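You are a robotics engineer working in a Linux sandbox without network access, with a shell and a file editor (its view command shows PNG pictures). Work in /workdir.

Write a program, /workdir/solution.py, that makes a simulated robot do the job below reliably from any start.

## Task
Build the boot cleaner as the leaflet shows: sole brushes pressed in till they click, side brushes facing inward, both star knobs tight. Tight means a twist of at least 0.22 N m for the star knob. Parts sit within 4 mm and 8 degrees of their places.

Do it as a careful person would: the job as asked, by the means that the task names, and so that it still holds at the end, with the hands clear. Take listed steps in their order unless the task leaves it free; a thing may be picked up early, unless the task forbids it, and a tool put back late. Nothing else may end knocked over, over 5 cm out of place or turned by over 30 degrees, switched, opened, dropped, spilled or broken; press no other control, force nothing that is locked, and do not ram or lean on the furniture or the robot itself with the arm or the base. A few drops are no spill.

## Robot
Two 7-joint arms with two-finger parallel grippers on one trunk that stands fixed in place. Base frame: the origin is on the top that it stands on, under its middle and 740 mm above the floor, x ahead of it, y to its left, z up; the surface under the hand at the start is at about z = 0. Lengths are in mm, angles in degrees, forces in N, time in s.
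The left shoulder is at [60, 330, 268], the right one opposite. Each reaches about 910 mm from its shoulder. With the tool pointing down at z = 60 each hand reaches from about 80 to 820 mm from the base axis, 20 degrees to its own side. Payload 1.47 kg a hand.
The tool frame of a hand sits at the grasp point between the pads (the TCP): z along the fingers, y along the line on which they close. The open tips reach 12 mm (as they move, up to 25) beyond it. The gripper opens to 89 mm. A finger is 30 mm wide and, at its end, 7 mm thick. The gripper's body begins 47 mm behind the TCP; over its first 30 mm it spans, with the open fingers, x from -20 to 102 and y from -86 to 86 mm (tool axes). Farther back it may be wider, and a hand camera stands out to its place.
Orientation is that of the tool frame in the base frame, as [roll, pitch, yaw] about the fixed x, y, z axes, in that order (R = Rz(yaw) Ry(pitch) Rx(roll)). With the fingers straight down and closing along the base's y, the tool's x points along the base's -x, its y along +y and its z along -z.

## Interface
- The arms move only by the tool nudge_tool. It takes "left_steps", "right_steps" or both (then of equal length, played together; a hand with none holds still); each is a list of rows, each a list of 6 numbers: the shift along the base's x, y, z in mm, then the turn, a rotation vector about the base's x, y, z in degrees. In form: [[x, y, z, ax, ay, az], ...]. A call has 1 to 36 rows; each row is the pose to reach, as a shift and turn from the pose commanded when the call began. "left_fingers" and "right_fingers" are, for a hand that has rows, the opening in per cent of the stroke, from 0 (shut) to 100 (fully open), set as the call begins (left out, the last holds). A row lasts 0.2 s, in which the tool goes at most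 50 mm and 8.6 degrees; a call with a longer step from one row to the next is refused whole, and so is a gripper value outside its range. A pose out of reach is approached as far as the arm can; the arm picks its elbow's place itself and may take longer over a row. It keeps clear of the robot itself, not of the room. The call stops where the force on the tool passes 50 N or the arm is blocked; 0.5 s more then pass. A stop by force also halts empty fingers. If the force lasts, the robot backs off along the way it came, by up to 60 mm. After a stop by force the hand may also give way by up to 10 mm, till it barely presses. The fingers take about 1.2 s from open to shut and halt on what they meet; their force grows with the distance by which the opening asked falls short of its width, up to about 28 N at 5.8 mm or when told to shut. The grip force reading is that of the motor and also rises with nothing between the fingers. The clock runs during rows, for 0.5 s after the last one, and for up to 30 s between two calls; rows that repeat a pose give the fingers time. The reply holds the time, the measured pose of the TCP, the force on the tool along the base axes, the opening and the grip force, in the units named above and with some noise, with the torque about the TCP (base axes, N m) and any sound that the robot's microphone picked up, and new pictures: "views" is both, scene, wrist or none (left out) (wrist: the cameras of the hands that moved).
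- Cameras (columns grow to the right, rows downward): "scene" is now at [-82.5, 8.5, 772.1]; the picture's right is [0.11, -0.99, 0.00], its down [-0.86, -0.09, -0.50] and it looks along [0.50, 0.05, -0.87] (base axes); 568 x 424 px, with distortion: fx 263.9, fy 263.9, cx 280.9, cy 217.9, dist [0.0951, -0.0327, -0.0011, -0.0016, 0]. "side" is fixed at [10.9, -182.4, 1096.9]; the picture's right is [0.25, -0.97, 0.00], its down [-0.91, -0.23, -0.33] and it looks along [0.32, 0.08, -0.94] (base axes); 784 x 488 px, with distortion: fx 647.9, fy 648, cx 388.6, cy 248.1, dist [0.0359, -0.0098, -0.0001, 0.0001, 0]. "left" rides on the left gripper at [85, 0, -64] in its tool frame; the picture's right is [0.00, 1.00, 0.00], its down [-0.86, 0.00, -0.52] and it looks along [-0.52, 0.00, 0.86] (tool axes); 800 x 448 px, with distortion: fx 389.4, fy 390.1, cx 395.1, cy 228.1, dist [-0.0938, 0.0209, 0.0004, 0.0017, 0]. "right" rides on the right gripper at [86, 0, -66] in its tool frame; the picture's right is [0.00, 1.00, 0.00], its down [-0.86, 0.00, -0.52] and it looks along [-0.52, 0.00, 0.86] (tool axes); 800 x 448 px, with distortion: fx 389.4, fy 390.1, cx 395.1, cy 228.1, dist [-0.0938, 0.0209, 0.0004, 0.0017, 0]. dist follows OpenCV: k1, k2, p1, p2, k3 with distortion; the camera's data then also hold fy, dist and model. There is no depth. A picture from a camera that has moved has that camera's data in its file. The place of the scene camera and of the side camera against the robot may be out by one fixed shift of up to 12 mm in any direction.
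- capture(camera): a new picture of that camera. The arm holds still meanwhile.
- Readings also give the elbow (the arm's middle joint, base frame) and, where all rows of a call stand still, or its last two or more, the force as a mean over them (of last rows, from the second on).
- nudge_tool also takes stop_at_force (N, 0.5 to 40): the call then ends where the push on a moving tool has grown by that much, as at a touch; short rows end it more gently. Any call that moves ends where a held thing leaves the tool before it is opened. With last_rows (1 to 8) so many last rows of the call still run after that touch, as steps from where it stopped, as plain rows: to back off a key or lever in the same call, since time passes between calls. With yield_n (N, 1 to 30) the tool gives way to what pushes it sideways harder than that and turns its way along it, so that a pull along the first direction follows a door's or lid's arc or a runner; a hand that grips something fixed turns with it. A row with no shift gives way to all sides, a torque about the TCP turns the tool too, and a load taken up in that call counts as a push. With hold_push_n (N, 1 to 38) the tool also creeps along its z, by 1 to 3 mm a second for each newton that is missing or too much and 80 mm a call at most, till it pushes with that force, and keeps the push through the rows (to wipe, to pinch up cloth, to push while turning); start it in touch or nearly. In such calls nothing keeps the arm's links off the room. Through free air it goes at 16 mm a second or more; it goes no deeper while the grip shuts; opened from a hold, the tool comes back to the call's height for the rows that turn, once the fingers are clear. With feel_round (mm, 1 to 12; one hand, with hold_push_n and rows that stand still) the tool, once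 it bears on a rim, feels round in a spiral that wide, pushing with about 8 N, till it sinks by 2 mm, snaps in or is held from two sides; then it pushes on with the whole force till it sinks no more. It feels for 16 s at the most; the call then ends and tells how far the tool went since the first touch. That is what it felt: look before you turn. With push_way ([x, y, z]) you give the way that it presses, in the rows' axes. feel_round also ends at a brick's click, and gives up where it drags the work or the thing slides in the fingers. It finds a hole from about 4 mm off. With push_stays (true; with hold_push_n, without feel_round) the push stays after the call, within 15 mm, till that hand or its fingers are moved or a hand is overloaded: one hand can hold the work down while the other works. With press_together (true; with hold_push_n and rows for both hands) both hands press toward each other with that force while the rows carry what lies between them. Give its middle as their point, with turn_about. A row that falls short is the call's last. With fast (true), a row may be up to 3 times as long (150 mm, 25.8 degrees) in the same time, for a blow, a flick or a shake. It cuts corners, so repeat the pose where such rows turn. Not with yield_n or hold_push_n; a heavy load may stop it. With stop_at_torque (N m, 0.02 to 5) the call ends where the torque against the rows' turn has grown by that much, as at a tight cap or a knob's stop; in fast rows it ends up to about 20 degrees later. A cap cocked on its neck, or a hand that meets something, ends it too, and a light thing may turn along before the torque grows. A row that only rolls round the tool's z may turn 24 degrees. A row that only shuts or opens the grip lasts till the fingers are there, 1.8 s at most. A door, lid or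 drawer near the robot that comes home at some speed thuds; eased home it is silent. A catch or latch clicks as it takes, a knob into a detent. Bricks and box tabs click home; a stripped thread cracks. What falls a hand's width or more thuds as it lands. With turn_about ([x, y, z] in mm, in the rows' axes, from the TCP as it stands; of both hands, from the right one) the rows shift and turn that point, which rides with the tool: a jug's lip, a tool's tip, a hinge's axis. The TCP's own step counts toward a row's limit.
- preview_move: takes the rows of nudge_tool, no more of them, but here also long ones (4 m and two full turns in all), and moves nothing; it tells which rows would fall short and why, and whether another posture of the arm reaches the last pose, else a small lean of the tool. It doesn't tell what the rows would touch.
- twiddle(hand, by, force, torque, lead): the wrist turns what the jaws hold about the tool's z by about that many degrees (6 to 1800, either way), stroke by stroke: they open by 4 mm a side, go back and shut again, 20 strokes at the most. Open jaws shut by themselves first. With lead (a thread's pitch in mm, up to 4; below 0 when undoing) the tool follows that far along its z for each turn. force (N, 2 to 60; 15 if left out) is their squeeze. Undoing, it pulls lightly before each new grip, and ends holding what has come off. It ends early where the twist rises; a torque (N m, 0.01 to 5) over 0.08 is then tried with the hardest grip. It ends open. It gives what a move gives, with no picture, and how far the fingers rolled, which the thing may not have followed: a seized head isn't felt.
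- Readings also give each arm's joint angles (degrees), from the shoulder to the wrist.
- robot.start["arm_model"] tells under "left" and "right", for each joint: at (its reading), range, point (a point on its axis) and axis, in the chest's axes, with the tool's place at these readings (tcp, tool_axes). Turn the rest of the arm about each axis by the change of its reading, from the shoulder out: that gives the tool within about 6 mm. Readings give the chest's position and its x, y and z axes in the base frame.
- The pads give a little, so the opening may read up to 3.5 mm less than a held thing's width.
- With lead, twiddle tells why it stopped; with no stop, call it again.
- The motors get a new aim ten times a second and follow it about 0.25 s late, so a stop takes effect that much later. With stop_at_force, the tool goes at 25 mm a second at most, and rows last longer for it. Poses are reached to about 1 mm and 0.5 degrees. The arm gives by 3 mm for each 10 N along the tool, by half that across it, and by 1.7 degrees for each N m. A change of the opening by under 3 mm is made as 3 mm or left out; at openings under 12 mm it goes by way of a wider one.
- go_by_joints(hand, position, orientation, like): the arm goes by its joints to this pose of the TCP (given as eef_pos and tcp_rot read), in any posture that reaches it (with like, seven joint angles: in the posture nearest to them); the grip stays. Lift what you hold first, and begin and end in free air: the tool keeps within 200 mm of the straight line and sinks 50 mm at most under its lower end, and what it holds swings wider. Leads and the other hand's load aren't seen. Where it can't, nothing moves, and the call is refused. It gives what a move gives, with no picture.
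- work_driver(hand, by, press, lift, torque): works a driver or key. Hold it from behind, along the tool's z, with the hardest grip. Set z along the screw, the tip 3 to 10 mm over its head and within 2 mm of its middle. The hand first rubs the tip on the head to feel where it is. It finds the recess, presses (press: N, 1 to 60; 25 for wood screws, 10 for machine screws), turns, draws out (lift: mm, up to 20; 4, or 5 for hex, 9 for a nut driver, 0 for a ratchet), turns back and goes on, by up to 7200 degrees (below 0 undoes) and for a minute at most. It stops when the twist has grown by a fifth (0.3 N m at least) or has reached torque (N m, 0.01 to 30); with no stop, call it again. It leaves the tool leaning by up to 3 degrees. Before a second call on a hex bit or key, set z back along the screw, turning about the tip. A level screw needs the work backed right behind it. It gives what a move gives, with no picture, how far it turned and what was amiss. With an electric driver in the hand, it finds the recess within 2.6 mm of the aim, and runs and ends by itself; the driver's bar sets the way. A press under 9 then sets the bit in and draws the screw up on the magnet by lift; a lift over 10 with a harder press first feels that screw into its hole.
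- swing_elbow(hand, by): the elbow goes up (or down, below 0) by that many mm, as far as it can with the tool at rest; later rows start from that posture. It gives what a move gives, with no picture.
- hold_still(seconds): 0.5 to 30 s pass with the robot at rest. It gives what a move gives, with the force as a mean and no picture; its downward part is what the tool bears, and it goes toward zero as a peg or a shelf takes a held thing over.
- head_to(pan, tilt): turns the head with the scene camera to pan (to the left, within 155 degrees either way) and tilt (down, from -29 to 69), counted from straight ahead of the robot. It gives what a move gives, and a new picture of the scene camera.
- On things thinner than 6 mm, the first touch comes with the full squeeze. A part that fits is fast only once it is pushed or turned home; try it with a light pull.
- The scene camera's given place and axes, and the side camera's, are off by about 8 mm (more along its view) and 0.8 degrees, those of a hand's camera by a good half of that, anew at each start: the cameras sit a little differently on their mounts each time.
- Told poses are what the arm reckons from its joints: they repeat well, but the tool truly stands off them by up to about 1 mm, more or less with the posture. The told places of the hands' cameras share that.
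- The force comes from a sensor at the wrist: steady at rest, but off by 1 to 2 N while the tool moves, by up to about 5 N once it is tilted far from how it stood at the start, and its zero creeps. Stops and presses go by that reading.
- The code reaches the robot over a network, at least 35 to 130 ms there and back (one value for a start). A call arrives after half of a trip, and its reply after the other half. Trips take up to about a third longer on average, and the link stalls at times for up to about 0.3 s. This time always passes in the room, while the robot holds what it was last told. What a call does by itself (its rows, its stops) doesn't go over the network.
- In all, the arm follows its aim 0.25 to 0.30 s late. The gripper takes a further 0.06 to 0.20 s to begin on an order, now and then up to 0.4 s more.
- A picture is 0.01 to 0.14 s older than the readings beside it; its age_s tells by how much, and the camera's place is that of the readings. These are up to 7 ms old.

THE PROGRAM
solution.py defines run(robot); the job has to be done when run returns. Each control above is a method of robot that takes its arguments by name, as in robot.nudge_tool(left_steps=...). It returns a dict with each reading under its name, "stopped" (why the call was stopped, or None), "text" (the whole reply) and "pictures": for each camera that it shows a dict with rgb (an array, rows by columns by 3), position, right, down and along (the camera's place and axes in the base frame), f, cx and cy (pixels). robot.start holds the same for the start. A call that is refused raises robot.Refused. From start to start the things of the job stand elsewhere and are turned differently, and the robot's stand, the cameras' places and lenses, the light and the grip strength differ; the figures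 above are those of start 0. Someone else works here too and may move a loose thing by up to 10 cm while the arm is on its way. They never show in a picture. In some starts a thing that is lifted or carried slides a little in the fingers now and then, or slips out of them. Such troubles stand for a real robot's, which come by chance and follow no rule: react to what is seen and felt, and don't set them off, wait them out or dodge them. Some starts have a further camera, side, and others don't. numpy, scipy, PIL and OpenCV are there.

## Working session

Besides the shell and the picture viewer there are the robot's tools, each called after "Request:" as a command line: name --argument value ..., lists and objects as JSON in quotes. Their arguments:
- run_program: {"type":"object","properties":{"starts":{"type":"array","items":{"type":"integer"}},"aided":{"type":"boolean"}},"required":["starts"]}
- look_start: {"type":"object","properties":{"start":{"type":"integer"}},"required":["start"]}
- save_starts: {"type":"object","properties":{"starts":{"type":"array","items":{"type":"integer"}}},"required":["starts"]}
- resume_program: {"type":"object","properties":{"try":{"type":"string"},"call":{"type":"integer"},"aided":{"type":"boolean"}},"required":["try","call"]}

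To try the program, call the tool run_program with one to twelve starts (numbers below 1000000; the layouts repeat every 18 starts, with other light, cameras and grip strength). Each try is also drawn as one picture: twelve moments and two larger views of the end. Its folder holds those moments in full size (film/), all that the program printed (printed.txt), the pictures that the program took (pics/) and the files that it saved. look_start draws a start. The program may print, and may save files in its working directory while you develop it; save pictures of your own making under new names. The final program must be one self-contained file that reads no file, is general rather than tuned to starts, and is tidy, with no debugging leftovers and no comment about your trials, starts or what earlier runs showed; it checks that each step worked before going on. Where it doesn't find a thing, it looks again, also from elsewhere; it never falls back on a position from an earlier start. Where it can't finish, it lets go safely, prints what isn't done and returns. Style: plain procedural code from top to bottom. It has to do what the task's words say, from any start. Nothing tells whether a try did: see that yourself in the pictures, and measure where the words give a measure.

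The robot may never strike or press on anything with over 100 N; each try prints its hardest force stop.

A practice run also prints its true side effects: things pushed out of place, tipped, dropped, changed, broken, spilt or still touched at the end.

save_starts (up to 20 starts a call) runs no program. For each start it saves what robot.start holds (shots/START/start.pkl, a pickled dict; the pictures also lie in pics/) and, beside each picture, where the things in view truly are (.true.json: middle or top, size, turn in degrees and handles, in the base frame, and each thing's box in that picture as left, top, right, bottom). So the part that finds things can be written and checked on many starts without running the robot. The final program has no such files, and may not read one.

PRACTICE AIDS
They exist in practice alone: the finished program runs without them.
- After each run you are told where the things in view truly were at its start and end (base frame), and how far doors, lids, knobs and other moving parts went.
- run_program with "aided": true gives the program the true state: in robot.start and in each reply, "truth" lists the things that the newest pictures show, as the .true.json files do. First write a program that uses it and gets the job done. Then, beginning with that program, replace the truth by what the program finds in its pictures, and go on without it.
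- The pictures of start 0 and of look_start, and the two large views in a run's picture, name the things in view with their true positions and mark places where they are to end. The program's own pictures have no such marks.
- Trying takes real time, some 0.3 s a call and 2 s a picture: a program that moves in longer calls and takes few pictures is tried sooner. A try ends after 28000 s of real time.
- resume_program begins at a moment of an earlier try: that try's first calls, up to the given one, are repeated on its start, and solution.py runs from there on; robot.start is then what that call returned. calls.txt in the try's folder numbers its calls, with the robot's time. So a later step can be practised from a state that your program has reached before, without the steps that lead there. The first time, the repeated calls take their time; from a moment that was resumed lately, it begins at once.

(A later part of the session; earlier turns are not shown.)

```bash
cd /workdir && sed -n 1420,1748p solution.py
```

```text
# ---------------------------------------------------------------- the steps

def set_fingers(w, width):
    move(w, w.hand, w.aim[w.hand], width=width)


def close_on(w, part, grasp, width, leeway=0):
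    """Feels its way in along the fingers and grips. Tells whether the part is held.

    With no leeway, the fingers must get all the way in, and the part must be as wide as it should.
    """
    hand, tool = w.hand, part.frame @ grasp.tool
    if not in_reach(w, hand, tool):
        return False
    there = move(w, hand, tool, step=5, stop_at_force=5)
    if not there and apart(w.aim[hand], tool)[0] < leeway:
        there = move(w, hand, w.aim[hand] @ pose(z=-1 - tips_gain(width, grasp.width)))
    if there:
        set_fingers(w, 0)
        if opening(w, hand) > 4 and abs(opening(w, hand) - grasp.width) < 3.5 + 2 * leeway:
            if see_between(w, part, grasp) > 0.35 or leeway:
                return True
        set_fingers(w, width)
    move(w, hand, tool @ BACK, step=20)
    return False


def take(w, plan):
    """Looks at a part from above and grips it. Tells whether the hand now holds it."""
    part, grasp, expected = plan.part, plan.grasp, plan.part.frame
    use(w, plan.hand)
    w.failed.append(((plan.hand, plan.swivel), expected @ grasp.tool))
    if not travel(w, w.hand, expected @ grasp.tool @ BACK, plan.swivel, plan.width):
        return False
    if part.exact:
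        if not see_part(w, part):
            raise Lost(part, "isn't where it was")
        if part.kind == "mud bar" and expected[2, 3] > 3:
            w.fixed["rest"].frame = at_height(part.frame, 0)
        if part.kind == "star knob":
            grasp.tool = pose(yaw=yaw_of(expected) - yaw_of(part.frame)) @ grasp.tool
        if np.any(apart(expected @ grasp.tool, part.frame @ grasp.tool) > [12, 8]):
            w.failed.pop()
            return False
    if close_on(w, part, grasp, plan.width, 0 if plan.direct else 2 if part.exact else 8):
        w.held, w.swivel, w.misses = part, plan.swivel, 0
        w.failed.pop()
        return True
    w.misses += 1
    if not part.exact or w.misses > 1:
        raise Lost(part, "couldn't be gripped as it lies")
    return False


def draw_clear(w, part):
    """Sets the shut fingers on a part and draws it toward open table, if a hand gets there."""
    for hand, tool, shift in drags_for(w, part):
        use(w, hand)
        if travel(w, hand, raised(tool, HOVER), width=0) and in_reach(w, hand, tool, pose(*shift) @ tool):
            move(w, hand, raised(tool, 15), step=20, stop_at_force=10)
            if not move(w, hand, raised(tool, -np.ptp(body_of(part)[:, 2]) - 3), step=3, stop_at_force=4):
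                move(w, hand, pose(*shift) @ w.aim[hand], step=5, hold_push_n=6)
            move(w, hand, raised(w.aim[hand], HOVER), step=20)
            part.frame, w.misses = pose(*shift) @ part.frame, 0
            raise Lost(part, "had to be drawn clear")


def let_go(w, width, back):
    """Opens the fingers and draws them back along their length."""
    w.held = None
    set_fingers(w, min(width, FULL_OPENING))
    move(w, w.hand, w.aim[w.hand] @ pose(z=-back), step=20)


def set_down_here(w):
    """Sets the held part down on whatever is below it. Gives the part."""
    part = w.held
    move(w, w.hand, at_height(w.aim[w.hand], 20), step=4, stop_at_force=5)
    w.failed.append(((w.hand, w.swivel), w.aim[w.hand]))
    let_go(w, part.width + 16, HOVER)
    return part


def put_down(w):
    """Sets the held part down on a free spot of the table."""
    part = w.held
    spots = itertools.islice(spots_for(w), 25)
    frame = next((spot for spot in spots if haul(w, raised(spot @ inv(part.grip), 25))), None)
    if frame is None:
        raise Lost(set_down_here(w), "can't be brought to a free spot")
    move(w, w.hand, raised(frame @ inv(part.grip), -8), step=3, stop_at_force=5)
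    let_go(w, part.width + 16, HOVER)
    part.frame, part.place = frame, None
    if not part.exact:
        raise Lost(part, "has been set down for a new look")
    part.frame = at_height(level(frame), 0)


def hand_over(w):
    """Passes the held part to the other hand, which takes it a quarter turn nearer to its top. Tells whether it did."""
    part, giver, taker = w.held, w.hand, other_hand(w.hand)
    grasp = grasp_on(part.kind, part.side - 90 * np.sign(part.side), 180 * (part.grip[0, 0] > 0),
                     max(PARTS[part.kind].offset, 25))
    meetings = itertools.islice(meetings_for(w, grasp), 12)
    if not any(haul(w, frame @ inv(part.grip)) for frame in meetings):
        return False
    tool, width, release = part.frame @ grasp.tool, min(grasp.width + 30, FULL_OPENING), part.width + 20
    w.hand, w.held = taker, None
    passed = travel(w, taker, tool @ BACK, width=width) and close_on(w, part, grasp, width, 3)
    w.hand = giver
    if passed:
        let_go(w, release, HOVER)
    else:
        w.failed.append(((taker, 0), tool))
    w.held, w.swivel = part, 0
    use(w, taker if passed else giver)
    return passed


def underside(w):
    """The height of the held part over the foot's underside."""
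    return (tool_pose(w, w.hand) @ w.held.grip)[2, 3]


def takes_thread(w):
    """Turns the held knob a little under a light push. Tells whether it then stays down against a light pull."""
    grip = w.held.grip
    move(w, w.hand, w.aim[w.hand] @ grip @ pose(yaw=-45) @ inv(grip), hold_push_n=4)
    height = underside(w)
    move(w, w.hand, raised(tool_pose(w, w.hand), 9), step=1, stop_at_force=4)
    return underside(w) < height + 3


def next_shift(missed):
    """The shift of the tool at which a seat most likely lies, given those at which it didn't."""
    shifts = np.moveaxis(np.mgrid[-20:21, -14:15], 0, -1) * 0.3
    odds = (1 + np.sum((shifts / [2.2, 1.5]) ** 2, axis=2)) ** -2  # the camera is less sure along the tool's x
    for miss in missed:
        odds *= 1 - 0.96 * np.exp(-np.sum((shifts - miss) ** 2, axis=2) ** 2)
    return shifts.reshape(-1, 2)[gaussian_filter(odds, 2).argmax()]


def lower_into(w, place):
    """Lowers the held part into its place on the foot, by sight and touch. Tells whether it went in."""
    part, data, missed = w.held, PARTS[w.held.kind], []

    def tool_at(height, shift=()):
        return w.foot.frame @ at_height(place, height) @ inv(part.grip) @ pose(*shift)

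    for number in range(26):
        shift = next_shift(missed)
        move(w, w.hand, tool_at(min(data.entry + 4, underside(w)), shift), step=6)
        for height, step, force in ((data.entry - 6, 1.5, 4), (data.bottom + 10, 5, 16), (data.bottom - 4, 1.5, 7)):
            if height < underside(w) and not move(w, w.hand, tool_at(height, shift), step=step, stop_at_force=force):
                break
        missed.append((inv(tool_at(0)) @ tool_pose(w, w.hand))[:2, 3])
        if underside(w) < data.bottom + data.leeway and (part.kind != "star knob" or takes_thread(w)):
            return True
        blocked = number > 1 and data.bottom + 10 < underside(w) < data.entry - 45
        move(w, w.hand, raised(w.aim[w.hand], 5), step=5)
        if blocked or number % 2 == 0 and not grip_holds(look(w), part.marks):
            break
    part.exact = False
    return False


def feel_top(w, top):
    """Lowers the shut fingers onto a level frame till they touch. Tells by how much higher they did."""
    touch = raised(top, tip_length(0)) @ FLIP
    move(w, w.hand, raised(touch, 14), step=8, width=0)
    move(w, w.hand, raised(touch, -8), step=3, stop_at_force=4)
    return tool_pose(w, w.hand)[2, 3] - touch[2, 3]


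def press_home(w, place):
    """Presses on a sole brush's bristles with the shut fingers. Tells whether it clicked."""
    turn = 180 * (abs(wrap(yaw_of(w.aim[w.hand]) - yaw_of(w.foot.frame @ place))) > 90)
    for along, force in ((0, 26), (0, 38), (35, 38), (-35, 38)):
        if w.clicked:
            break
        feel_top(w, w.foot.frame @ place @ pose(along, 0, 38, turn))
        take_reply(w, w.hand, w.robot.nudge_tool(**{w.hand + "_steps": [[0] * 6] * 8}, hold_push_n=force))
        move(w, w.hand, raised(w.aim[w.hand], 30), step=10)
    return w.clicked


def tighten(w):
    """Screws the held knob down its rod till the twist rises, and lets go. Tells whether it is tight on the cover."""
    knob, start = level(tool_pose(w, w.hand) @ w.held.grip), tool_pose(w, w.hand)
    w.held = None
    for _ in range(6):
        take_reply(w, w.hand, w.robot.twiddle(hand=w.hand, by=1800, lead=1.25, torque=0.4))
        tight = "torque" in (w.reply["stopped"] or "")
        if w.reply["stopped"] or opening(w, w.hand) < 20:
            break
        shift = start[:3, 3] - w.aim[w.hand][:3, 3] + [0, 0, KNOB_DOWN + 2 - knob[2, 3]]
        move(w, w.hand, pose(*shift) @ w.aim[w.hand], step=3, stop_at_force=8)
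    let_go(w, PARTS["star knob"].release, 40)
    gap = feel_top(w, pose(*knob[:2, 3], KNOB_DOWN + 24, yaw_of(w.aim[w.hand])))
    move(w, w.hand, raised(w.aim[w.hand], 30), step=10)
    return tight and abs(gap) < 2.5


def make_fast(w, place):
    """Lets go of the part in its seat, presses or screws it home, and checks it."""
    part = w.held
    if part.kind == "star knob":
        done, place = tighten(w), at_height(place, KNOB_DOWN)
    else:
        let_go(w, PARTS[part.kind].release, 50)
        done = press_home(w, place) if part.kind == "sole brush" else see_seated(w, part, place)
    if not done:
        raise Lost(part, "isn't fast in its seat")
    w.loose = [other for other in w.loose if other is not part]
    w.built.append((part.kind, place))
    w.failed.clear()


def build_in(w):
    """Carries the held part to a free seat and fits it there. If it doesn't go in, it stays in the hand."""
    part, above = w.held, max(PARTS[w.held.kind].entry, 45) + 18
    for _ in range(3):
        places = seats_for(w, w.hand, part, part.grip, w.swivel)
        place = next((at for at in places if haul(w, w.foot.frame @ at_height(at, above) @ inv(part.grip))), None)
        if place is None or not grip_holds(view := look(w), part.marks):
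            return
        if see_foot(w, view) or not find_foot_again(w):
            w.clicked = False
            if lower_into(w, place):
                make_fast(w, place)
            return


def fetch(w, kind):
    """Takes a part of the kind, those that lie on the foot first, and builds it in if the grip allows."""
    parts = [part for part in w.loose if part.kind == kind]
    if not parts:
        raise Trouble(f"a {kind} isn't to be found")
    parts = [part for part in parts if room(body_of(part), [w.foot] + seated(w)) < 8] or parts
    plan = choose_grasp(w, parts)
    part = plan.part if plan else parts[0]
    if part.place is None and (not plan or w.misses + plan.cramped > 1):
        draw_clear(w, part)
    if plan is None:
        raise Trouble(f"no hand can take a {kind}")
    if not take(w, plan):
        return
    if kind == "star knob" and part.place is not None:
        return make_fast(w, part.place)
    while part.side and not plan.swivel and hand_over(w):
        plan.direct = kind == "mud bar" and not part.side
    if plan.direct:
        build_in(w)


def recover(w, kind):
    """Tells whether a missing part is found. One that needs no fastening and has slid into its seat is built in."""
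    part = search(w, kind)
    if part is None:
        return False
    if part.place is not None and kind not in ("sole brush", "star knob"):
        w.built.append((kind, part.place))
    else:
        w.loose.append(part)
    return True


def note_loss(w, part):
    """Keeps a part that still hangs in the fingers in hand; strikes any other off the known parts."""
    if w.held:
        w.held = None
        set_fingers(w, 0)
        if opening(w, w.hand) > 4:
            w.held, part.width, part.grip = part, opening(w, w.hand), pose(z=8) @ part.grip
            return
    w.loose = [other for other in w.loose if other is not part]
    w.lost[part.kind] = part


def build(w, kind):
    """Builds in all parts of a kind, whatever becomes of them on the way."""
    for _ in range(30 + 20 * len(PARTS[kind].seats)):
        if not free_seats(w, kind):
            return
        try:
            if w.held:
                put_down(w)
            elif sum(part.kind == kind for part in w.loose) >= len(free_seats(w, kind)) or not recover(w, kind):
                fetch(w, kind)
        except Lost as lost:
            print(f"The {kind} {lost.args[1]}.")
            note_loss(w, lost.args[0])
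    raise Trouble(f"a {kind} won't go into its place")


def leave_off(w):
    """Sets down what is still held, and takes both hands away."""
    for way in (put_down, set_down_here):
        with suppress(Trouble, w.robot.Refused):
            if w.held:
                way(w)
    w.held = None
    for hand in (w.hand, other_hand(w.hand)):
        with suppress(w.robot.Refused):
            park(w, hand)


def new_world(robot):
    """What the program knows: the hands, the foot, the loose parts, those built in and the fixed things."""
    w = SimpleNamespace(robot=robot, reply=robot.start, hand="left", swivel=0, held=None, clicked=False, foot=None,
                        loose=[], built=[], fixed={}, failed=[], misses=0, lost={}, stretch=(-300, 300),
                        wall=TABLE[1], colours=None, calibrated=set(), mount={hand: np.eye(4) for hand in HANDS})
    w.aim = {hand: tool_pose(w, hand) for hand in HANDS}
    w.trunk = [thing("head's post", pose())] + [thing("arm's base", pose(*shoulder(w, hand))) for hand in HANDS]
    return w


def run(robot):
    w = new_world(robot)
    try:
        survey(w)
        for kind in PARTS:
            build(w, kind)
    except (Trouble, robot.Refused) as trouble:
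        print(f"Stopped, since {trouble}.")
    leave_off(w)
    missing = [f"{len(free_seats(w, kind))} {kind}" for kind in PARTS if free_seats(w, kind)]
    print(f"Not built in: {', '.join(missing)}." if missing else "The boot cleaner is built.")
```

```bash
cd /workdir && grep -v -E "s (nudge_tool|go_by_joints|preview_move|capture|twiddle|hold_still|head_to)$" runs/034_start119/calls.txt | head -20; echo ---; cut -d' ' -f4- runs/034_start119/calls.txt | sort | uniq -c; ls runs/034_start119/film; sed -n 1,60p runs/034_start115/calls.txt >/dev/null; awk '$2>100 && $2<260' runs/034_start115/calls.txt | tr '\n' ';'
```

```text
---
     76 capture
     44 go_by_joints
    261 nudge_tool
     60 preview_move
      6 twiddle
00_0s.png
01_27s.png
02_52s.png
03_119s.png
04_150s.png
05_189s.png
06_235s.png
07_292s.png
08_364s.png
09_506s.png
10_734s.png
11_968s.png
73 114.0 s nudge_tool;74 118.7 s go_by_joints;75 118.8 s preview_move;76 119.7 s nudge_tool;77 119.8 s capture;78 120.7 s preview_move;79 125.9 s nudge_tool;80 128.0 s nudge_tool;81 128.1 s capture;82 128.4 s preview_move;83 132.7 s nudge_tool;84 133.5 s nudge_tool;85 133.7 s capture;86 135.9 s nudge_tool;87 138.1 s nudge_tool;88 138.9 s nudge_tool;89 139.1 s capture;90 140.0 s nudge_tool;91 141.8 s nudge_tool;92 142.7 s nudge_tool;93 143.5 s nudge_tool;94 145.9 s nudge_tool;95 147.2 s nudge_tool;96 148.4 s nudge_tool;97 150.1 s nudge_tool;98 152.2 s nudge_tool;99 154.4 s nudge_tool;100 155.7 s nudge_tool;101 157.0 s nudge_tool;102 160.2 s go_by_joints;103 160.3 s preview_move;104 161.2 s nudge_tool;105 161.3 s capture;106 162.1 s preview_move;107 167.4 s nudge_tool;108 169.6 s nudge_tool;109 169.7 s capture;110 170.0 s preview_move;111 173.7 s nudge_tool;112 176.2 s nudge_tool;113 176.3 s capture;114 178.5 s nudge_tool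;115 180.6 s nudge_tool;116 181.5 s nudge_tool;117 181.6 s capture;118 182.6 s nudge_tool;119 184.3 s nudge_tool;120 185.2 s nudge_tool;121 186.1 s nudge_tool;122 188.4 s nudge_tool;123 190.1 s nudge_tool;124 191.3 s nudge_tool;125 193.0 s nudge_tool;126 195.1 s nudge_tool;127 197.3 s nudge_tool;128 198.6 s nudge_tool;129 199.8 s nudge_tool;130 203.3 s go_by_joints;131 203.4 s preview_move;132 205.3 s nudge_tool;133 207.3 s go_by_joints;134 207.4 s preview_move;135 208.3 s nudge_tool;136 208.4 s capture;137 209.3 s preview_move;138 214.5 s nudge_tool;139 216.6 s nudge_tool;140 216.7 s capture;141 217.0 s preview_move;142 221.0 s nudge_tool;143 224.1 s nudge_tool;144 224.2 s capture;145 227.3 s nudge_tool;146 229.4 s nudge_tool;147 230.2 s nudge_tool;148 230.4 s capture;149 231.3 s nudge_tool;150 232.8 s nudge_tool;151 233.7 s nudge_tool;152 234.6 s nudge_tool;153 236.4 s nudge_tool;154 237.3 s nudge_tool;155 237.4 s capture;156 238.3 s nudge_tool;157 240.7 s nudge_tool;158 241.6 s nudge_tool;159 242.4 s nudge_tool;160 244.0 s nudge_tool;161 244.9 s nudge_tool;162 245.0 s capture;163 245.9 s nudge_tool;164 247.7 s nudge_tool;165 248.5 s nudge_tool;166 249.4 s nudge_tool;167 251.1 s nudge_tool;168 252.0 s nudge_tool;169 252.1 s capture;170 253.0 s nudge_tool;171 255.1 s nudge_tool;172 256.7 s nudge_tool;173 257.7 s nudge_tool;174 259.0 s nudge_tool;
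```

View /workdir/runs/034_start119/film.png

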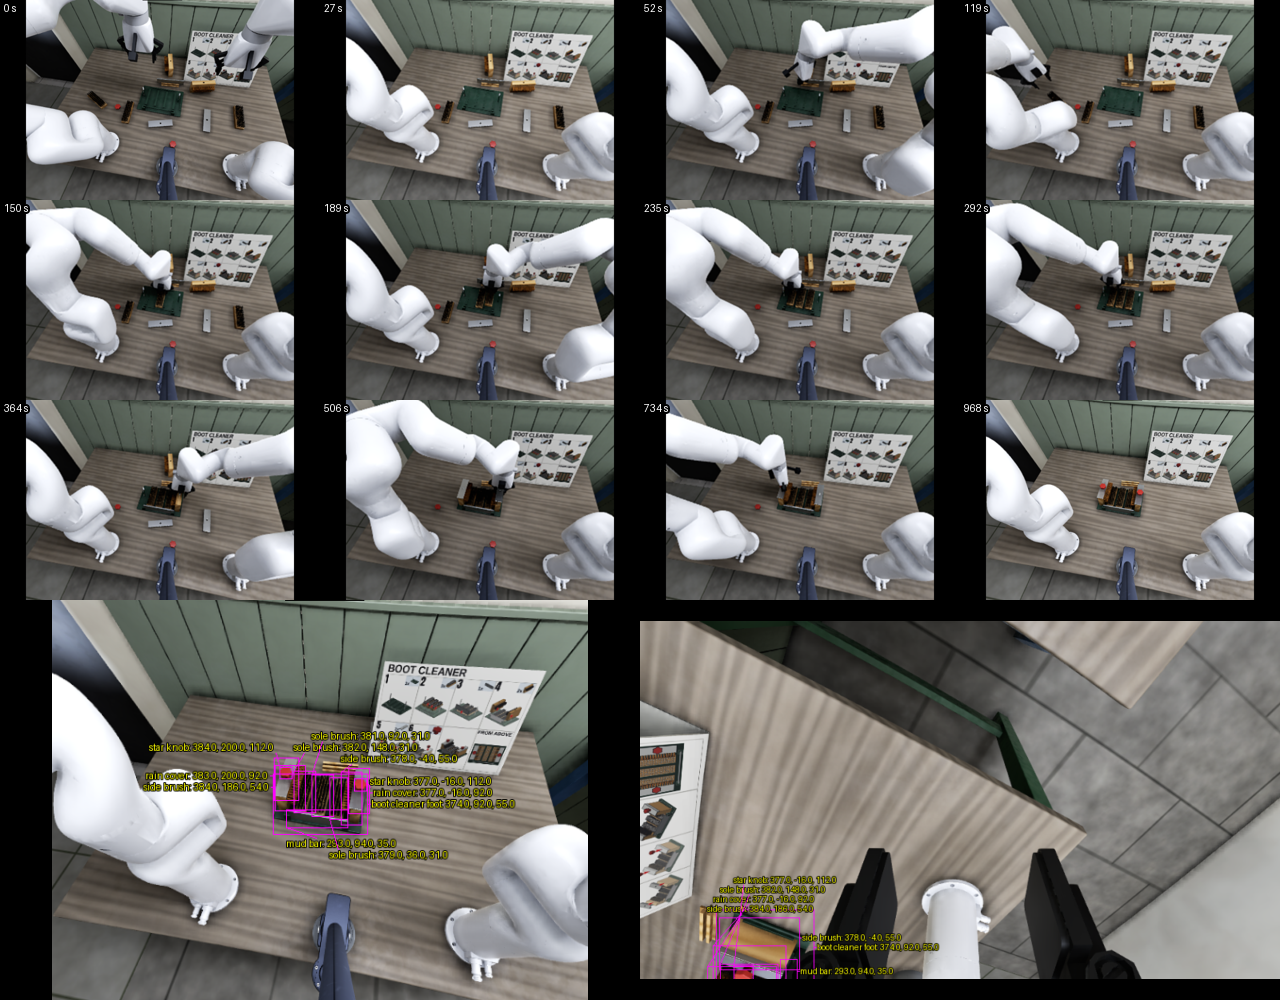

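```bash
cd /workdir && sed -n 166,224p solution.py && grep -n "sole brush" solution.py | head -20 && cat > solution.py <<'EOF'
def run(robot):
    print(robot.start["text"])
    r = robot.capture(camera="scene")
    for t in r.get("truth", []):
        if "sole" in str(t):
            print(t)
EOF
```

```text
    low, high = np.transpose(arm["range"])
    return angles if np.linalg.norm(miss[:6]) < 1 and np.all((angles > low + 4) & (angles < high - 4)) else None


def take_reply(w, hand, reply, aim=None):
    """Keeps a reply, and the pose that the hand is now commanded to. Tells whether it got to the aim."""
    w.reply = reply
    measured = tool_pose(w, hand)
    reached = aim is not None and not reply["stopped"] and np.all(apart(aim, measured) < [5, 2])
    w.aim[hand] = aim if reached else measured
    w.clicked |= "snap" in reply["text"] or "click" in reply["text"]
    if w.held and hand == w.hand:
        w.held.frame = measured @ w.held.grip
        if "left the tool" in (reply["stopped"] or "") or opening(w, hand) < w.held.width - 3:
            raise Lost(w.held, "slipped in the fingers")
    return reached


def poses_along(start, goals, step):
    """Poses on straight ways from goal to goal, at most `step` mm and 8 degrees apart."""
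    poses = []
    for goal in goals:
        count = max(1, int(np.ceil(max(apart(start, goal) / [step, 8]))))
        for way in np.linspace(0, difference(start, goal), count + 1)[1:]:
            poses.append(shift_and_turn([0, 0, 0, *way[3:]]) @ start)
            poses[-1][:3, 3] = start[:3, 3] + way[:3]
        start = goal
    return poses


def rows_of(start, poses):
    """The rows that lead through the poses; their turns go on smoothly past half a turn."""
    rows = [np.zeros(6)]
    for row in (difference(start, frame) for frame in poses):
        if np.linalg.norm(row[3:] - rows[-1][3:]) > 180:
            row[3:] *= 1 - 360 / np.linalg.norm(row[3:])
        rows.append(row)
    return [row.tolist() for row in rows[1:]]


def move(w, hand, *goals, step=40.0, width=None, **options):
    """Goes straight from goal to goal, by at most `step` mm a row. Tells whether it got there."""
    if width is not None:
        options[hand + "_fingers"] = float(np.clip(100 * width / FULL_OPENING, 0, 100))
    poses = poses_along(w.aim[hand], goals, step)
    for start in range(0, len(poses), 36):
        batch = poses[start:start + 36]
        reply = w.robot.nudge_tool(**{hand + "_steps": rows_of(w.aim[hand], batch)}, **options)
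        if not take_reply(w, hand, reply, batch[-1]):
            return False
    return True


def in_reach(w, hand, *goals):
    """Whether the arm can go straight from goal to goal without meeting the robot or a joint's end."""
    rows = rows_of(w.aim[hand], poses_along(w.aim[hand], goals, 30))
    rows = rows[::-(len(rows) // 36 + 1)][::-1]
    return "fall short" not in w.robot.preview_move(**{hand + "_steps": rows})["text"]

269:    "sole brush": [box(-70, 70, -20.7, 20.7, 1.5, 17, "wood"), box(-66, 66, -18.5, 18.5, 17, 38, "black")],
513:    "sole brush": [("black", 28, [(-62, 62, -14, 14)], [(-70, 70, 25, 33), (-70, 70, -33, -25)]),
805:    "sole brush": SimpleNamespace(width=42, tips=8.5, offset=32, release=48, entry=20, bottom=13.3, leeway=1.5,
883:    """The frames, in the foot's, that a part of the kind can still take. The middle sole brush leads."""
1176:              "sole brush": [pose(x, yaw=turn) for x in (-4, 0, 4) for turn in (-2, 2)]}.get(kind, [pose()])
1352:    if part.kind == "sole brush" and not grasp.side:
1596:    """Presses on a sole brush's bristles with the shut fingers. Tells whether it clicked."""
1631:        done = press_home(w, place) if part.kind == "sole brush" else see_seated(w, part, place)
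1681:    if part.place is not None and kind not in ("sole brush", "star knob"):
```

Request:
resume_program --try "034_start115" --call 100 --aided true

```text
start 115: the program ran to its end; ended at 156 s after 1 calls; force stops 0; side effects: none; picture: runs/035_start115/film.png
truly, at the start (base frame, mm): boot cleaner foot middle [362.0, -122.0, 55.0], turned -90.0 degrees; side brush middle [416.0, 124.0, 43.0], turned -10.0 degrees; rain cover middle [139.0, -494.0, 8.0], turned 166.0 degrees; side brush middle [375.0, -535.0, 43.0], turned 5.0 degrees; rain cover middle [102.0, -60.0, 8.0], turned -12.0 degrees; mud bar middle [507.0, -283.0, 29.0], turned -104.0 degrees; sole brush middle [269.0, 222.0, 19.0], turned 4.0 degrees; sole brush middle [541.0, 25.0, 19.0], turned -179.0 degrees; sole brush middle [310.0, -372.0, 19.0], turned -77.0 degrees; star knob middle [234.0, -238.0, 12.0], turned -91.0 degrees; star knob middle [167.0, -265.0, 12.0], turned -1.0 degrees; boot cleaner leaflet middle [654.0, -439.0, 133.0], turned -90.0 degrees; slotted rest middle [507.0, -283.0, 9.0], turned -104.0 degrees
truly, at the end (base frame, mm): boot cleaner foot middle [362.0, -122.0, 55.0], turned -90.0 degrees; side brush middle [416.0, 124.0, 43.0], turned -10.0 degrees; rain cover middle [139.0, -494.0, 8.0], turned 166.0 degrees; side brush middle [375.0, -535.0, 43.0], turned 5.0 degrees; rain cover middle [102.0, -60.0, 8.0], turned -12.0 degrees; mud bar middle [507.0, -283.0, 29.0], turned -104.0 degrees; sole brush middle [369.0, -122.0, 31.0], turned 90.0 degrees; sole brush middle [541.0, 25.0, 19.0], turned -179.0 degrees; sole brush middle [310.0, -372.0, 19.0], turned -77.0 degrees; star knob middle [234.0, -238.0, 12.0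], turned -91.0 degrees; star knob middle [167.0, -265.0, 12.0], turned -1.0 degrees; slotted rest middle [507.0, -283.0, 9.0], turned -104.0 degrees; boot cleaner leaflet middle [654.0, -439.0, 133.0], turned -90.0 degrees
clock: 155.7
left_eef_pos: [367.8, -125.0, 91.8]
left_tcp_rot: [179.7, 0.0, -0.3]
left_wrist_force: [-0.1, -0.2, 0.1]
left_ft_torque: [0.03, 0.0, 0.0]
left_opening: 0.0
left_finger_force: 22.9
left_joint angles: [43.5, 24.8, 13.6, 108.5, -7.4, 47.3, 60.6]
left_elbow: [174.1, 204.8, 513.1]
right_eef_pos: [260.2, -699.6, 380.3]
right_tcp_rot: [179.9, 0.2, -60.1]
right_wrist_force: [0.0, 0.4, 0.1]
right_ft_torque: [-0.05, 0.0, 0.0]
right_opening: 0.0
right_finger_force: 20.6
right_joint angles: [-60.8, -10.3, -0.6, 102.9, -0.2, 87.6, -1.4]
right_elbow: [59.0, -330.0, 566.0]
left joints allow a turn about the tool's z of: [270.0, -150.0]
chest position: [0.0, 0.1, 268.1]
chest axes: [[1.0, 0.0, 0.0], [0.0, 1.0, 0.0], [0.0, 0.0, 1.0]]
head pan, tilt: [-20.3, 62.8]
{'name': 'sole brush', 'centre': [369.0, -122.0, 31.0], 'size': [42.0, 140.0, 38.0], 'yaw': 90.0, 'tilt': 0, 'foot_top_z': [12.0, 50.0]}
{'name': 'sole brush', 'centre': [541.0, 25.0, 19.0], 'size': [42.0, 140.0, 38.0], 'yaw': -179.0, 'tilt': 0, 'foot_top_z': [0.0, 38.0]}
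{'name': 'sole brush', 'centre': [310.0, -372.0, 19.0], 'size': [42.0, 140.0, 38.0], 'yaw': -77.0, 'tilt': 0, 'foot_top_z': [0.0, 38.0]}
```

Request:
resume_program --try "034_start115" --call 99 --aided true

```text
start 115: the program ran to its end; ended at 155 s after 1 calls; force stops 0; side effects: boot sole1 is still touched; picture: runs/036_start115/film.png
truly, at the start (base frame, mm): boot cleaner foot middle [362.0, -122.0, 55.0], turned -90.0 degrees; side brush middle [416.0, 124.0, 43.0], turned -10.0 degrees; rain cover middle [139.0, -494.0, 8.0], turned 166.0 degrees; side brush middle [375.0, -535.0, 43.0], turned 5.0 degrees; rain cover middle [102.0, -60.0, 8.0], turned -12.0 degrees; mud bar middle [507.0, -283.0, 29.0], turned -104.0 degrees; sole brush middle [269.0, 222.0, 19.0], turned 4.0 degrees; sole brush middle [541.0, 25.0, 19.0], turned -179.0 degrees; sole brush middle [310.0, -372.0, 19.0], turned -77.0 degrees; star knob middle [234.0, -238.0, 12.0], turned -91.0 degrees; star knob middle [167.0, -265.0, 12.0], turned -1.0 degrees; boot cleaner leaflet middle [654.0, -439.0, 133.0], turned -90.0 degrees; slotted rest middle [507.0, -283.0, 9.0], turned -104.0 degrees
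truly, at the end (base frame, mm): boot cleaner foot middle [362.0, -122.0, 55.0], turned -90.0 degrees; side brush middle [416.0, 124.0, 43.0], turned -10.0 degrees; rain cover middle [139.0, -494.0, 8.0], turned 166.0 degrees; side brush middle [375.0, -535.0, 43.0], turned 5.0 degrees; rain cover middle [102.0, -60.0, 8.0], turned -12.0 degrees; mud bar middle [507.0, -283.0, 29.0], turned -104.0 degrees; sole brush middle [369.0, -123.0, 31.0], turned 90.0 degrees; sole brush middle [541.0, 25.0, 19.0], turned -179.0 degrees; sole brush middle [310.0, -372.0, 19.0], turned -77.0 degrees; star knob middle [234.0, -238.0, 12.0], turned -91.0 degrees; star knob middle [167.0, -265.0, 12.0], turned -1.0 degrees; slotted rest middle [507.0, -283.0, 9.0], turned -104.0 degrees; boot cleaner leaflet middle [654.0, -439.0, 133.0], turned -90.0 degrees
clock: 154.4
left_eef_pos: [368.3, -125.6, 74.5]
left_tcp_rot: [179.9, 0.0, -0.2]
left_wrist_force: [-8.0, 12.5, 25.5]
left_mean force: [-6.95, 10.57, 22.38]
left_ft_torque: [0.34, 0.18, 0.01]
left_opening: 0.0
left_finger_force: 22.4
left_joint angles: [43.9, 26.8, 13.2, 108.7, -8.2, 45.4, 61.2]
left_elbow: [180.1, 198.0, 506.9]
right_eef_pos: [259.9, -699.5, 380.5]
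right_tcp_rot: [179.9, 0.2, -60.1]
right_wrist_force: [-0.2, 0.4, 0.1]
right_mean force: [0.06, 0.47, 0.05]
right_ft_torque: [-0.04, -0.02, 0.0]
right_opening: 0.0
right_finger_force: 20.0
right_joint angles: [-60.8, -10.3, -0.6, 102.9, -0.2, 87.6, -1.4]
right_elbow: [59.0, -329.9, 565.9]
left joints allow a turn about the tool's z of: [270.0, -150.0]
chest position: [-0.1, 0.1, 268.1]
chest axes: [[1.0, 0.0, 0.0003], [0.0, 1.0, -0.0001], [-0.0003, 0.0001, 1.0]]
head pan, tilt: [-20.3, 62.8]
heard: snap
{'name': 'sole brush', 'centre': [369.0, -123.0, 31.0], 'size': [42.0, 140.0, 38.0], 'yaw': 90.0, 'tilt': 0, 'foot_top_z': [12.0, 50.0]}
{'name': 'sole brush', 'centre': [541.0, 25.0, 19.0], 'size': [42.0, 140.0, 38.0], 'yaw': -179.0, 'tilt': 0, 'foot_top_z': [0.0, 38.0]}
{'name': 'sole brush', 'centre': [310.0, -372.0, 19.0], 'size': [42.0, 140.0, 38.0], 'yaw': -77.0, 'tilt': 0, 'foot_top_z': [0.0, 38.0]}
```

Request:
resume_program --try "034_start115" --call 508 --aided true

```text
start 115: the program ran to its end; ended at 1091 s after 1 calls; force stops 0; side effects: none; picture: runs/037_start115/film.png
truly, at the start (base frame, mm): boot cleaner foot middle [362.0, -122.0, 55.0], turned -90.0 degrees; side brush middle [416.0, 124.0, 43.0], turned -10.0 degrees; rain cover middle [139.0, -494.0, 8.0], turned 166.0 degrees; side brush middle [375.0, -535.0, 43.0], turned 5.0 degrees; rain cover middle [102.0, -60.0, 8.0], turned -12.0 degrees; mud bar middle [507.0, -283.0, 29.0], turned -104.0 degrees; sole brush middle [269.0, 222.0, 19.0], turned 4.0 degrees; sole brush middle [541.0, 25.0, 19.0], turned -179.0 degrees; sole brush middle [310.0, -372.0, 19.0], turned -77.0 degrees; star knob middle [234.0, -238.0, 12.0], turned -91.0 degrees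; star knob middle [167.0, -265.0, 12.0], turned -1.0 degrees; boot cleaner leaflet middle [654.0, -439.0, 133.0], turned -90.0 degrees; slotted rest middle [507.0, -283.0, 9.0], turned -104.0 degrees
truly, at the end (base frame, mm): boot cleaner foot middle [362.0, -123.0, 55.0], turned -90.0 degrees; side brush middle [370.0, -28.0, 55.0], turned -90.0 degrees; rain cover middle [370.0, -15.0, 92.0], turned -90.0 degrees; side brush middle [369.0, -218.0, 55.0], turned 90.0 degrees; rain cover middle [368.0, -232.0, 92.0], turned 90.0 degrees; mud bar middle [281.0, -123.0, 35.0], turned 90.0 degrees; sole brush middle [369.0, -122.0, 32.0], turned 90.0 degrees; sole brush middle [369.0, -67.0, 31.0], turned -90.0 degrees; sole brush middle [368.0, -179.0, 31.0], turned -90.0 degrees; star knob middle [368.0, -231.0, 112.0], turned 104.0 degrees; star knob middle [369.0, -15.0, 112.0], turned -25.0 degrees
every row is in reach
{'name': 'sole brush', 'centre': [369.0, -122.0, 32.0], 'size': [42.0, 140.0, 38.0], 'yaw': 90.0, 'tilt': 0, 'foot_top_z': [13.0, 51.0]}
{'name': 'sole brush', 'centre': [369.0, -67.0, 31.0], 'size': [42.0, 140.0, 38.0], 'yaw': -90.0, 'tilt': 0, 'foot_top_z': [12.0, 50.0]}
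{'name': 'sole brush', 'centre': [368.0, -179.0, 31.0], 'size': [42.0, 140.0, 38.0], 'yaw': -90.0, 'tilt': 0, 'foot_top_z': [12.0, 50.0]}
```

```bash
cd /workdir && sed -n 100,260p runs/034_start115/calls.txt | sed 's/nudge_tool/n/; s/ s / /' | tr '\n' ';'; echo; ls runs/034_start115/pics | tr '\n' ' '; sed -n 800,818p my/final_v5.py
```

```text
100 155.7 n;101 157.0 n;102 160.2 go_by_joints;103 160.3 preview_move;104 161.2 n;105 161.3 capture;106 162.1 preview_move;107 167.4 n;108 169.6 n;109 169.7 capture;110 170.0 preview_move;111 173.7 n;112 176.2 n;113 176.3 capture;114 178.5 n;115 180.6 n;116 181.5 n;117 181.6 capture;118 182.6 n;119 184.3 n;120 185.2 n;121 186.1 n;122 188.4 n;123 190.1 n;124 191.3 n;125 193.0 n;126 195.1 n;127 197.3 n;128 198.6 n;129 199.8 n;130 203.3 go_by_joints;131 203.4 preview_move;132 205.3 n;133 207.3 go_by_joints;134 207.4 preview_move;135 208.3 n;136 208.4 capture;137 209.3 preview_move;138 214.5 n;139 216.6 n;140 216.7 capture;141 217.0 preview_move;142 221.0 n;143 224.1 n;144 224.2 capture;145 227.3 n;146 229.4 n;147 230.2 n;148 230.4 capture;149 231.3 n;150 232.8 n;151 233.7 n;152 234.6 n;153 236.4 n;154 237.3 n;155 237.4 capture;156 238.3 n;157 240.7 n;158 241.6 n;159 242.4 n;160 244.0 n;161 244.9 n;162 245.0 capture;163 245.9 n;164 247.7 n;165 248.5 n;166 249.4 n;167 251.1 n;168 252.0 n;169 252.1 capture;170 253.0 n;171 255.1 n;172 256.7 n;173 257.7 n;174 259.0 n;175 260.6 n;176 262.7 n;177 264.9 n;178 266.2 n;179 267.4 n;180 270.1 go_by_joints;181 270.2 preview_move;182 271.1 n;183 271.2 capture;184 272.1 preview_move;185 277.4 n;186 278.9 n;187 279.0 capture;188 279.3 preview_move;189 285.4 n;190 286.2 n;191 286.4 capture;192 288.0 n;193 290.1 n;194 291.3 n;195 294.0 n;196 295.3 n;197 296.6 n;198 296.7 capture;199 297.9 n;200 300.8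 go_by_joints;201 300.9 preview_move;202 301.0 capture;203 302.1 preview_move;204 307.3 n;205 308.8 n;206 308.9 capture;207 309.3 preview_move;208 314.0 n;209 314.9 n;210 315.0 capture;211 316.4 n;212 318.5 n;213 322.6 n;214 325.4 n;215 326.9 n;216 328.2 n;217 328.3 capture;218 329.3 n;219 332.3 go_by_joints;220 332.4 preview_move;221 334.1 n;222 336.7 go_by_joints;223 336.9 preview_move;224 337.0 capture;225 338.0 preview_move;226 343.3 n;227 344.8 n;228 344.9 capture;229 345.2 preview_move;230 348.7 n;231 349.6 n;232 349.7 capture;233 351.1 n;234 353.0 n;235 353.8 n;236 353.9 capture;237 354.9 n;238 356.6 n;239 357.5 n;240 358.4 n;241 360.1 n;242 361.0 n;243 361.1 capture;244 362.1 n;245 363.8 n;246 364.7 n;247 365.6 n;248 367.7 n;249 371.7 n;250 374.4 n;251 375.9 n;252 377.3 n;253 377.4 capture;254 378.6 n;255 382.9 go_by_joints;256 383.0 preview_move;257 385.1 n;258 387.1 go_by_joints;259 389.1 go_by_joints;260 391.1 go_by_joints;
000_left.json 000_left.png 000_right.json 000_right.png 000_scene.json 000_scene.png 000_side.json 000_side.png 010_left.json 010_left.png 013_left.json 013_left.png 017_left.json 017_left.png 020_left.json 020_left.png 024_left.json 024_left.png 031_right.json 031_right.png 035_right.json 035_right.png 038_right.json 038_right.png 042_right.json 042_right.png 045_right.json 045_right.png 049_right.json 049_right.png 052_right.json 052_right.png 055_right.json 055_right.png 059_right.json 059_right.png 062_right.json 062_right.png 070_left.json 070_left.png 074_left.json 074_left.png 077_left.json 077_left.png 081_left.json 081_left.png 084_left.json 084_left.png 090_left.json 090_left.png 096_left.json 096_left.png 100_left.json 100_left.png 105_left.json 105_left.png 124_left.json 124_left.png 129_left.json 129_left.png 133_left.json 133_left.png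 138_left.json 138_left.png 159_right.json 159_right.png 164_right.json 164_right.png 169_right.json 169_right.png 173_right.json 173_right.png 181_right.json 181_right.png 188_right.json 188_right.png 196_right.json 196_right.png 211_right.json 211_right.png 216_right.json 216_right.png 220_right.json 220_right.png 228_right.json 228_right.png 232_right.json 232_right.png 236_right.json 236_right.png 241_right.json 241_right.png 248_right.json 248_right.png 256_left.json 256_left.png 260_left.json 260_left.png 264_left.json 264_left.png 269_left.json 269_left.png 276_left.json 276_left.png 287_left.json 287_left.png 298_right.json 298_right.png 311_right.json 311_right.png 318_right.json 318_right.png 322_right.json 322_right.png 327_right.json 327_right.png 333_right.json 333_right.png 367_left.json 367_left.png 372_left.json 372_left.png 383_left.json 383_left.png 388_left.json 388_left.png 394_left.json 394_left.png 398_left.json 398_left.png 405_left.json 405_left.png 412_left.json 412_left.png 428_right.json 428_right.png 433_right.json 433_right.png 437_right.json 437_right.png 509_right.json 509_right.png 513_right.json 513_right.png 532_right.json 532_right.png 536_right.json 536_right.png 540_right.json 540_right.png # The parts in the leaflet's order. width: between the pads; tips: height of the finger tips over the
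# part's underside; offset: of the grip along the part; release: the opening to let go with; entry and
# bottom: heights of the underside where the part first meets its seat and where it comes to rest;
# leeway: how far above the bottom it still counts as in.
PARTS = {
    "sole brush": SimpleNamespace(width=42, tips=8.5, offset=32, release=48, entry=20, bottom=13.3, leeway=1.5,
                                  seats=[pose(0, y) for y in (0, -56, 56)]),
    "mud bar": SimpleNamespace(width=6, tips=22, offset=25, release=14, entry=40, bottom=PLATE_TOP, leeway=2.5,
                               seats=[pose(-87.5, 0, 0, 90)]),
    "side brush": SimpleNamespace(width=30, tips=72, offset=0, release=50, entry=ROD_TOP, bottom=PLATE_TOP, leeway=3,
                                  seats=[pose(0, -ROD), pose(0, ROD, 0, 180)]),
    "rain cover": SimpleNamespace(width=38, tips=2.5, offset=0, release=56, entry=97, bottom=85, leeway=3,
                                  seats=[pose(0, -ROD), pose(0, ROD)]),
    "star knob": SimpleNamespace(width=35.5, tips=7, offset=0, release=52, entry=ROD_TOP, bottom=107, leeway=3,
                                 seats=[pose(0, -ROD), pose(0, ROD)]),
}
HOVER = 110.0  # how far back from its grip the hand looks at a part
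BACK = pose(z=-HOVER)
```

Request:
resume_program --try "034_start115" --call 130 --aided true

```text
start 115: the program ran to its end; ended at 204 s after 1 calls; force stops 0; side effects: none; picture: runs/038_start115/film.png
truly, at the start (base frame, mm): boot cleaner foot middle [362.0, -122.0, 55.0], turned -90.0 degrees; side brush middle [416.0, 124.0, 43.0], turned -10.0 degrees; rain cover middle [139.0, -494.0, 8.0], turned 166.0 degrees; side brush middle [375.0, -535.0, 43.0], turned 5.0 degrees; rain cover middle [102.0, -60.0, 8.0], turned -12.0 degrees; mud bar middle [507.0, -283.0, 29.0], turned -104.0 degrees; sole brush middle [269.0, 222.0, 19.0], turned 4.0 degrees; sole brush middle [541.0, 25.0, 19.0], turned -179.0 degrees; sole brush middle [310.0, -372.0, 19.0], turned -77.0 degrees; star knob middle [234.0, -238.0, 12.0], turned -91.0 degrees; star knob middle [167.0, -265.0, 12.0], turned -1.0 degrees; boot cleaner leaflet middle [654.0, -439.0, 133.0], turned -90.0 degrees; slotted rest middle [507.0, -283.0, 9.0], turned -104.0 degrees
truly, at the end (base frame, mm): boot cleaner foot middle [362.0, -122.0, 55.0], turned -90.0 degrees; side brush middle [416.0, 124.0, 43.0], turned -10.0 degrees; rain cover middle [139.0, -494.0, 8.0], turned 166.0 degrees; side brush middle [375.0, -535.0, 43.0], turned 5.0 degrees; rain cover middle [102.0, -60.0, 8.0], turned -12.0 degrees; mud bar middle [507.0, -283.0, 29.0], turned -104.0 degrees; sole brush middle [369.0, -122.0, 32.0], turned 90.0 degrees; sole brush middle [369.0, -66.0, 31.0], turned -90.0 degrees; sole brush middle [310.0, -372.0, 19.0], turned -77.0 degrees; star knob middle [234.0, -238.0, 12.0], turned -91.0 degrees; star knob middle [167.0, -265.0,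 12.0], turned -1.0 degrees
clock: 203.3
left_eef_pos: [259.9, 699.9, 380.6]
left_tcp_rot: [179.9, 0.1, 60.0]
left_wrist_force: [0.2, 0.1, 0.2]
left_ft_torque: [-0.02, 0.03, 0.0]
left_opening: 0.0
left_finger_force: 20.2
left_joint angles: [-61.0, -10.3, -0.6, 102.9, -0.1, 87.5, -1.5]
left_elbow: [59.1, 329.8, 566.1]
right_eef_pos: [260.2, -699.6, 380.3]
right_tcp_rot: [179.9, 0.2, -60.0]
right_wrist_force: [0.1, 0.1, -0.2]
right_ft_torque: [-0.02, 0.02, 0.0]
right_opening: 0.0
right_finger_force: 20.6
right_joint angles: [-60.8, -10.3, -0.6, 102.9, -0.2, 87.6, -1.4]
right_elbow: [59.0, -330.0, 566.0]
chest position: [0.0, 0.1, 268.1]
chest axes: [[1.0, 0.0001, 0.0], [-0.0001, 1.0, 0.0], [0.0, 0.0, 1.0]]
head pan, tilt: [-20.3, 62.8]
{'name': 'sole brush', 'centre': [369.0, -122.0, 32.0], 'size': [42.0, 140.0, 38.0], 'yaw': 90.0, 'tilt': 0, 'foot_top_z': [13.0, 51.0]}
{'name': 'sole brush', 'centre': [369.0, -66.0, 31.0], 'size': [42.0, 140.0, 38.0], 'yaw': -90.0, 'tilt': 0, 'foot_top_z': [12.0, 50.0]}
{'name': 'sole brush', 'centre': [310.0, -372.0, 19.0], 'size': [42.0, 140.0, 38.0], 'yaw': -77.0, 'tilt': 0, 'foot_top_z': [0.0, 38.0]}
```

Request:
resume_program --try "034_start115" --call 186 --aided true

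```text
start 115: the program ran to its end; ended at 279 s after 1 calls; force stops 0; side effects: boot bar is still touched; picture: runs/039_start115/film.png
truly, at the start (base frame, mm): boot cleaner foot middle [362.0, -122.0, 55.0], turned -90.0 degrees; side brush middle [416.0, 124.0, 43.0], turned -10.0 degrees; rain cover middle [139.0, -494.0, 8.0], turned 166.0 degrees; side brush middle [375.0, -535.0, 43.0], turned 5.0 degrees; rain cover middle [102.0, -60.0, 8.0], turned -12.0 degrees; mud bar middle [507.0, -283.0, 29.0], turned -104.0 degrees; sole brush middle [269.0, 222.0, 19.0], turned 4.0 degrees; sole brush middle [541.0, 25.0, 19.0], turned -179.0 degrees; sole brush middle [310.0, -372.0, 19.0], turned -77.0 degrees; star knob middle [234.0, -238.0, 12.0], turned -91.0 degrees; star knob middle [167.0, -265.0, 12.0], turned -1.0 degrees; boot cleaner leaflet middle [654.0, -439.0, 133.0], turned -90.0 degrees; slotted rest middle [507.0, -283.0, 9.0], turned -104.0 degrees
truly, at the end (base frame, mm): boot cleaner foot middle [362.0, -122.0, 55.0], turned -90.0 degrees; side brush middle [416.0, 124.0, 43.0], turned -10.0 degrees; rain cover middle [139.0, -494.0, 8.0], turned 166.0 degrees; side brush middle [375.0, -535.0, 43.0], turned 5.0 degrees; rain cover middle [102.0, -60.0, 8.0], turned -12.0 degrees; mud bar middle [507.0, -283.0, 29.0], turned -104.0 degrees; sole brush middle [369.0, -122.0, 32.0], turned 90.0 degrees; sole brush middle [369.0, -66.0, 31.0], turned -90.0 degrees; sole brush middle [368.0, -178.0, 31.0], turned -90.0 degrees; star knob middle [234.0, -238.0, 12.0], turned -91.0 degrees; star knob middle [167.0, -265.0, 12.0], turned -1.0 degrees; slotted rest middle [507.0, -283.0, 9.0], turned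 -104.0 degrees; boot cleaner leaflet middle [654.0, -439.0, 133.0], turned -90.0 degrees
clock: 278.4
left_eef_pos: [261.1, 699.6, 379.5]
left_tcp_rot: [179.9, 0.1, 59.7]
left_wrist_force: [-0.3, 0.2, 0.2]
left_mean force: [-0.27, 0.2, 0.27]
left_ft_torque: [-0.03, -0.03, 0.0]
left_opening: 0.0
left_finger_force: 20.4
left_joint angles: [-60.0, -10.3, -1.4, 103.1, -0.1, 87.3, -1.6]
left_elbow: [59.1, 330.0, 565.9]
right_eef_pos: [500.9, -308.1, 52.3]
right_tcp_rot: [180.0, -0.1, -103.9]
right_wrist_force: [0.2, 0.5, 0.1]
right_mean force: [0.22, 0.5, 0.14]
right_ft_torque: [-0.05, -0.05, -0.03]
right_opening: 6.1
right_finger_force: 26.8
right_joint angles: [0.0, 12.2, 2.8, 134.6, -1.3, 33.2, 107.7]
right_elbow: [173.0, -326.9, 542.9]
right joints allow a turn about the tool's z of: [70.0, -320.0]
chest position: [0.0, 0.1, 268.1]
chest axes: [[1.0, 0.0, 0.0], [0.0, 1.0, 0.0], [0.0, 0.0, 1.0]]
head pan, tilt: [-20.3, 62.8]
{'name': 'sole brush', 'centre': [369.0, -122.0, 32.0], 'size': [42.0, 140.0, 38.0], 'yaw': 90.0, 'tilt': 0, 'foot_top_z': [13.0, 51.0]}
{'name': 'sole brush', 'centre': [369.0, -66.0, 31.0], 'size': [42.0, 140.0, 38.0], 'yaw': -90.0, 'tilt': 0, 'foot_top_z': [12.0, 50.0]}
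{'name': 'sole brush', 'centre': [368.0, -178.0, 31.0], 'size': [42.0, 140.0, 38.0], 'yaw': -90.0, 'tilt': 0, 'foot_top_z': [12.0, 50.0]}
```

```bash
cd /workdir && cat > solution.py <<'EOF'
def run(robot):
    print([l for l in robot.start["text"].splitlines() if any(k in l for k in ("left_eef", "left_wrist", "left_open", "heard", "stopped"))])
    r = robot.capture(camera="scene")
    for t in r.get("truth", []):
        if "sole" in str(t):
            print(t)
EOF
```

```text
(no output)
```

Request:
resume_program --try "034_start115" --call 108 --aided true

```text
start 115: the program ran to its end; ended at 170 s after 1 calls; force stops 0; side effects: boot sole2 is still touched; picture: runs/040_start115/film.png
truly, at the start (base frame, mm): boot cleaner foot middle [362.0, -122.0, 55.0], turned -90.0 degrees; side brush middle [416.0, 124.0, 43.0], turned -10.0 degrees; rain cover middle [139.0, -494.0, 8.0], turned 166.0 degrees; side brush middle [375.0, -535.0, 43.0], turned 5.0 degrees; rain cover middle [102.0, -60.0, 8.0], turned -12.0 degrees; mud bar middle [507.0, -283.0, 29.0], turned -104.0 degrees; sole brush middle [269.0, 222.0, 19.0], turned 4.0 degrees; sole brush middle [541.0, 25.0, 19.0], turned -179.0 degrees; sole brush middle [310.0, -372.0, 19.0], turned -77.0 degrees; star knob middle [234.0, -238.0, 12.0], turned -91.0 degrees; star knob middle [167.0, -265.0, 12.0], turned -1.0 degrees; boot cleaner leaflet middle [654.0, -439.0, 133.0], turned -90.0 degrees; slotted rest middle [507.0, -283.0, 9.0], turned -104.0 degrees
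truly, at the end (base frame, mm): boot cleaner foot middle [362.0, -122.0, 55.0], turned -90.0 degrees; side brush middle [416.0, 124.0, 43.0], turned -10.0 degrees; rain cover middle [139.0, -494.0, 8.0], turned 166.0 degrees; side brush middle [375.0, -535.0, 43.0], turned 5.0 degrees; rain cover middle [102.0, -60.0, 8.0], turned -12.0 degrees; mud bar middle [507.0, -283.0, 29.0], turned -104.0 degrees; sole brush middle [369.0, -122.0, 31.0], turned 90.0 degrees; sole brush middle [543.0, 25.0, 19.0], turned -179.0 degrees; sole brush middle [310.0, -372.0, 19.0], turned -77.0 degrees; star knob middle [234.0, -238.0, 12.0], turned -91.0 degrees; star knob middle [167.0, -265.0, 12.0], turned -1.0 degrees; slotted rest middle [507.0, -283.0, 9.0], turned -104.0 degrees; boot cleaner leaflet middle [654.0, -439.0, 133.0], turned -90.0 degrees
['left_eef_pos: [543.3, -8.4, 32.0]', 'left_wrist_force: [-0.5, 0.1, 0.2]', 'left_opening: 41.9']
{'name': 'sole brush', 'centre': [369.0, -122.0, 31.0], 'size': [42.0, 140.0, 38.0], 'yaw': 90.0, 'tilt': 0, 'foot_top_z': [12.0, 50.0]}
{'name': 'sole brush', 'centre': [543.0, 25.0, 19.0], 'size': [42.0, 140.0, 38.0], 'yaw': -179.0, 'tilt': 0, 'foot_top_z': [0.0, 38.0]}
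{'name': 'sole brush', 'centre': [310.0, -372.0, 19.0], 'size': [42.0, 140.0, 38.0], 'yaw': -77.0, 'tilt': 0, 'foot_top_z': [0.0, 38.0]}
```

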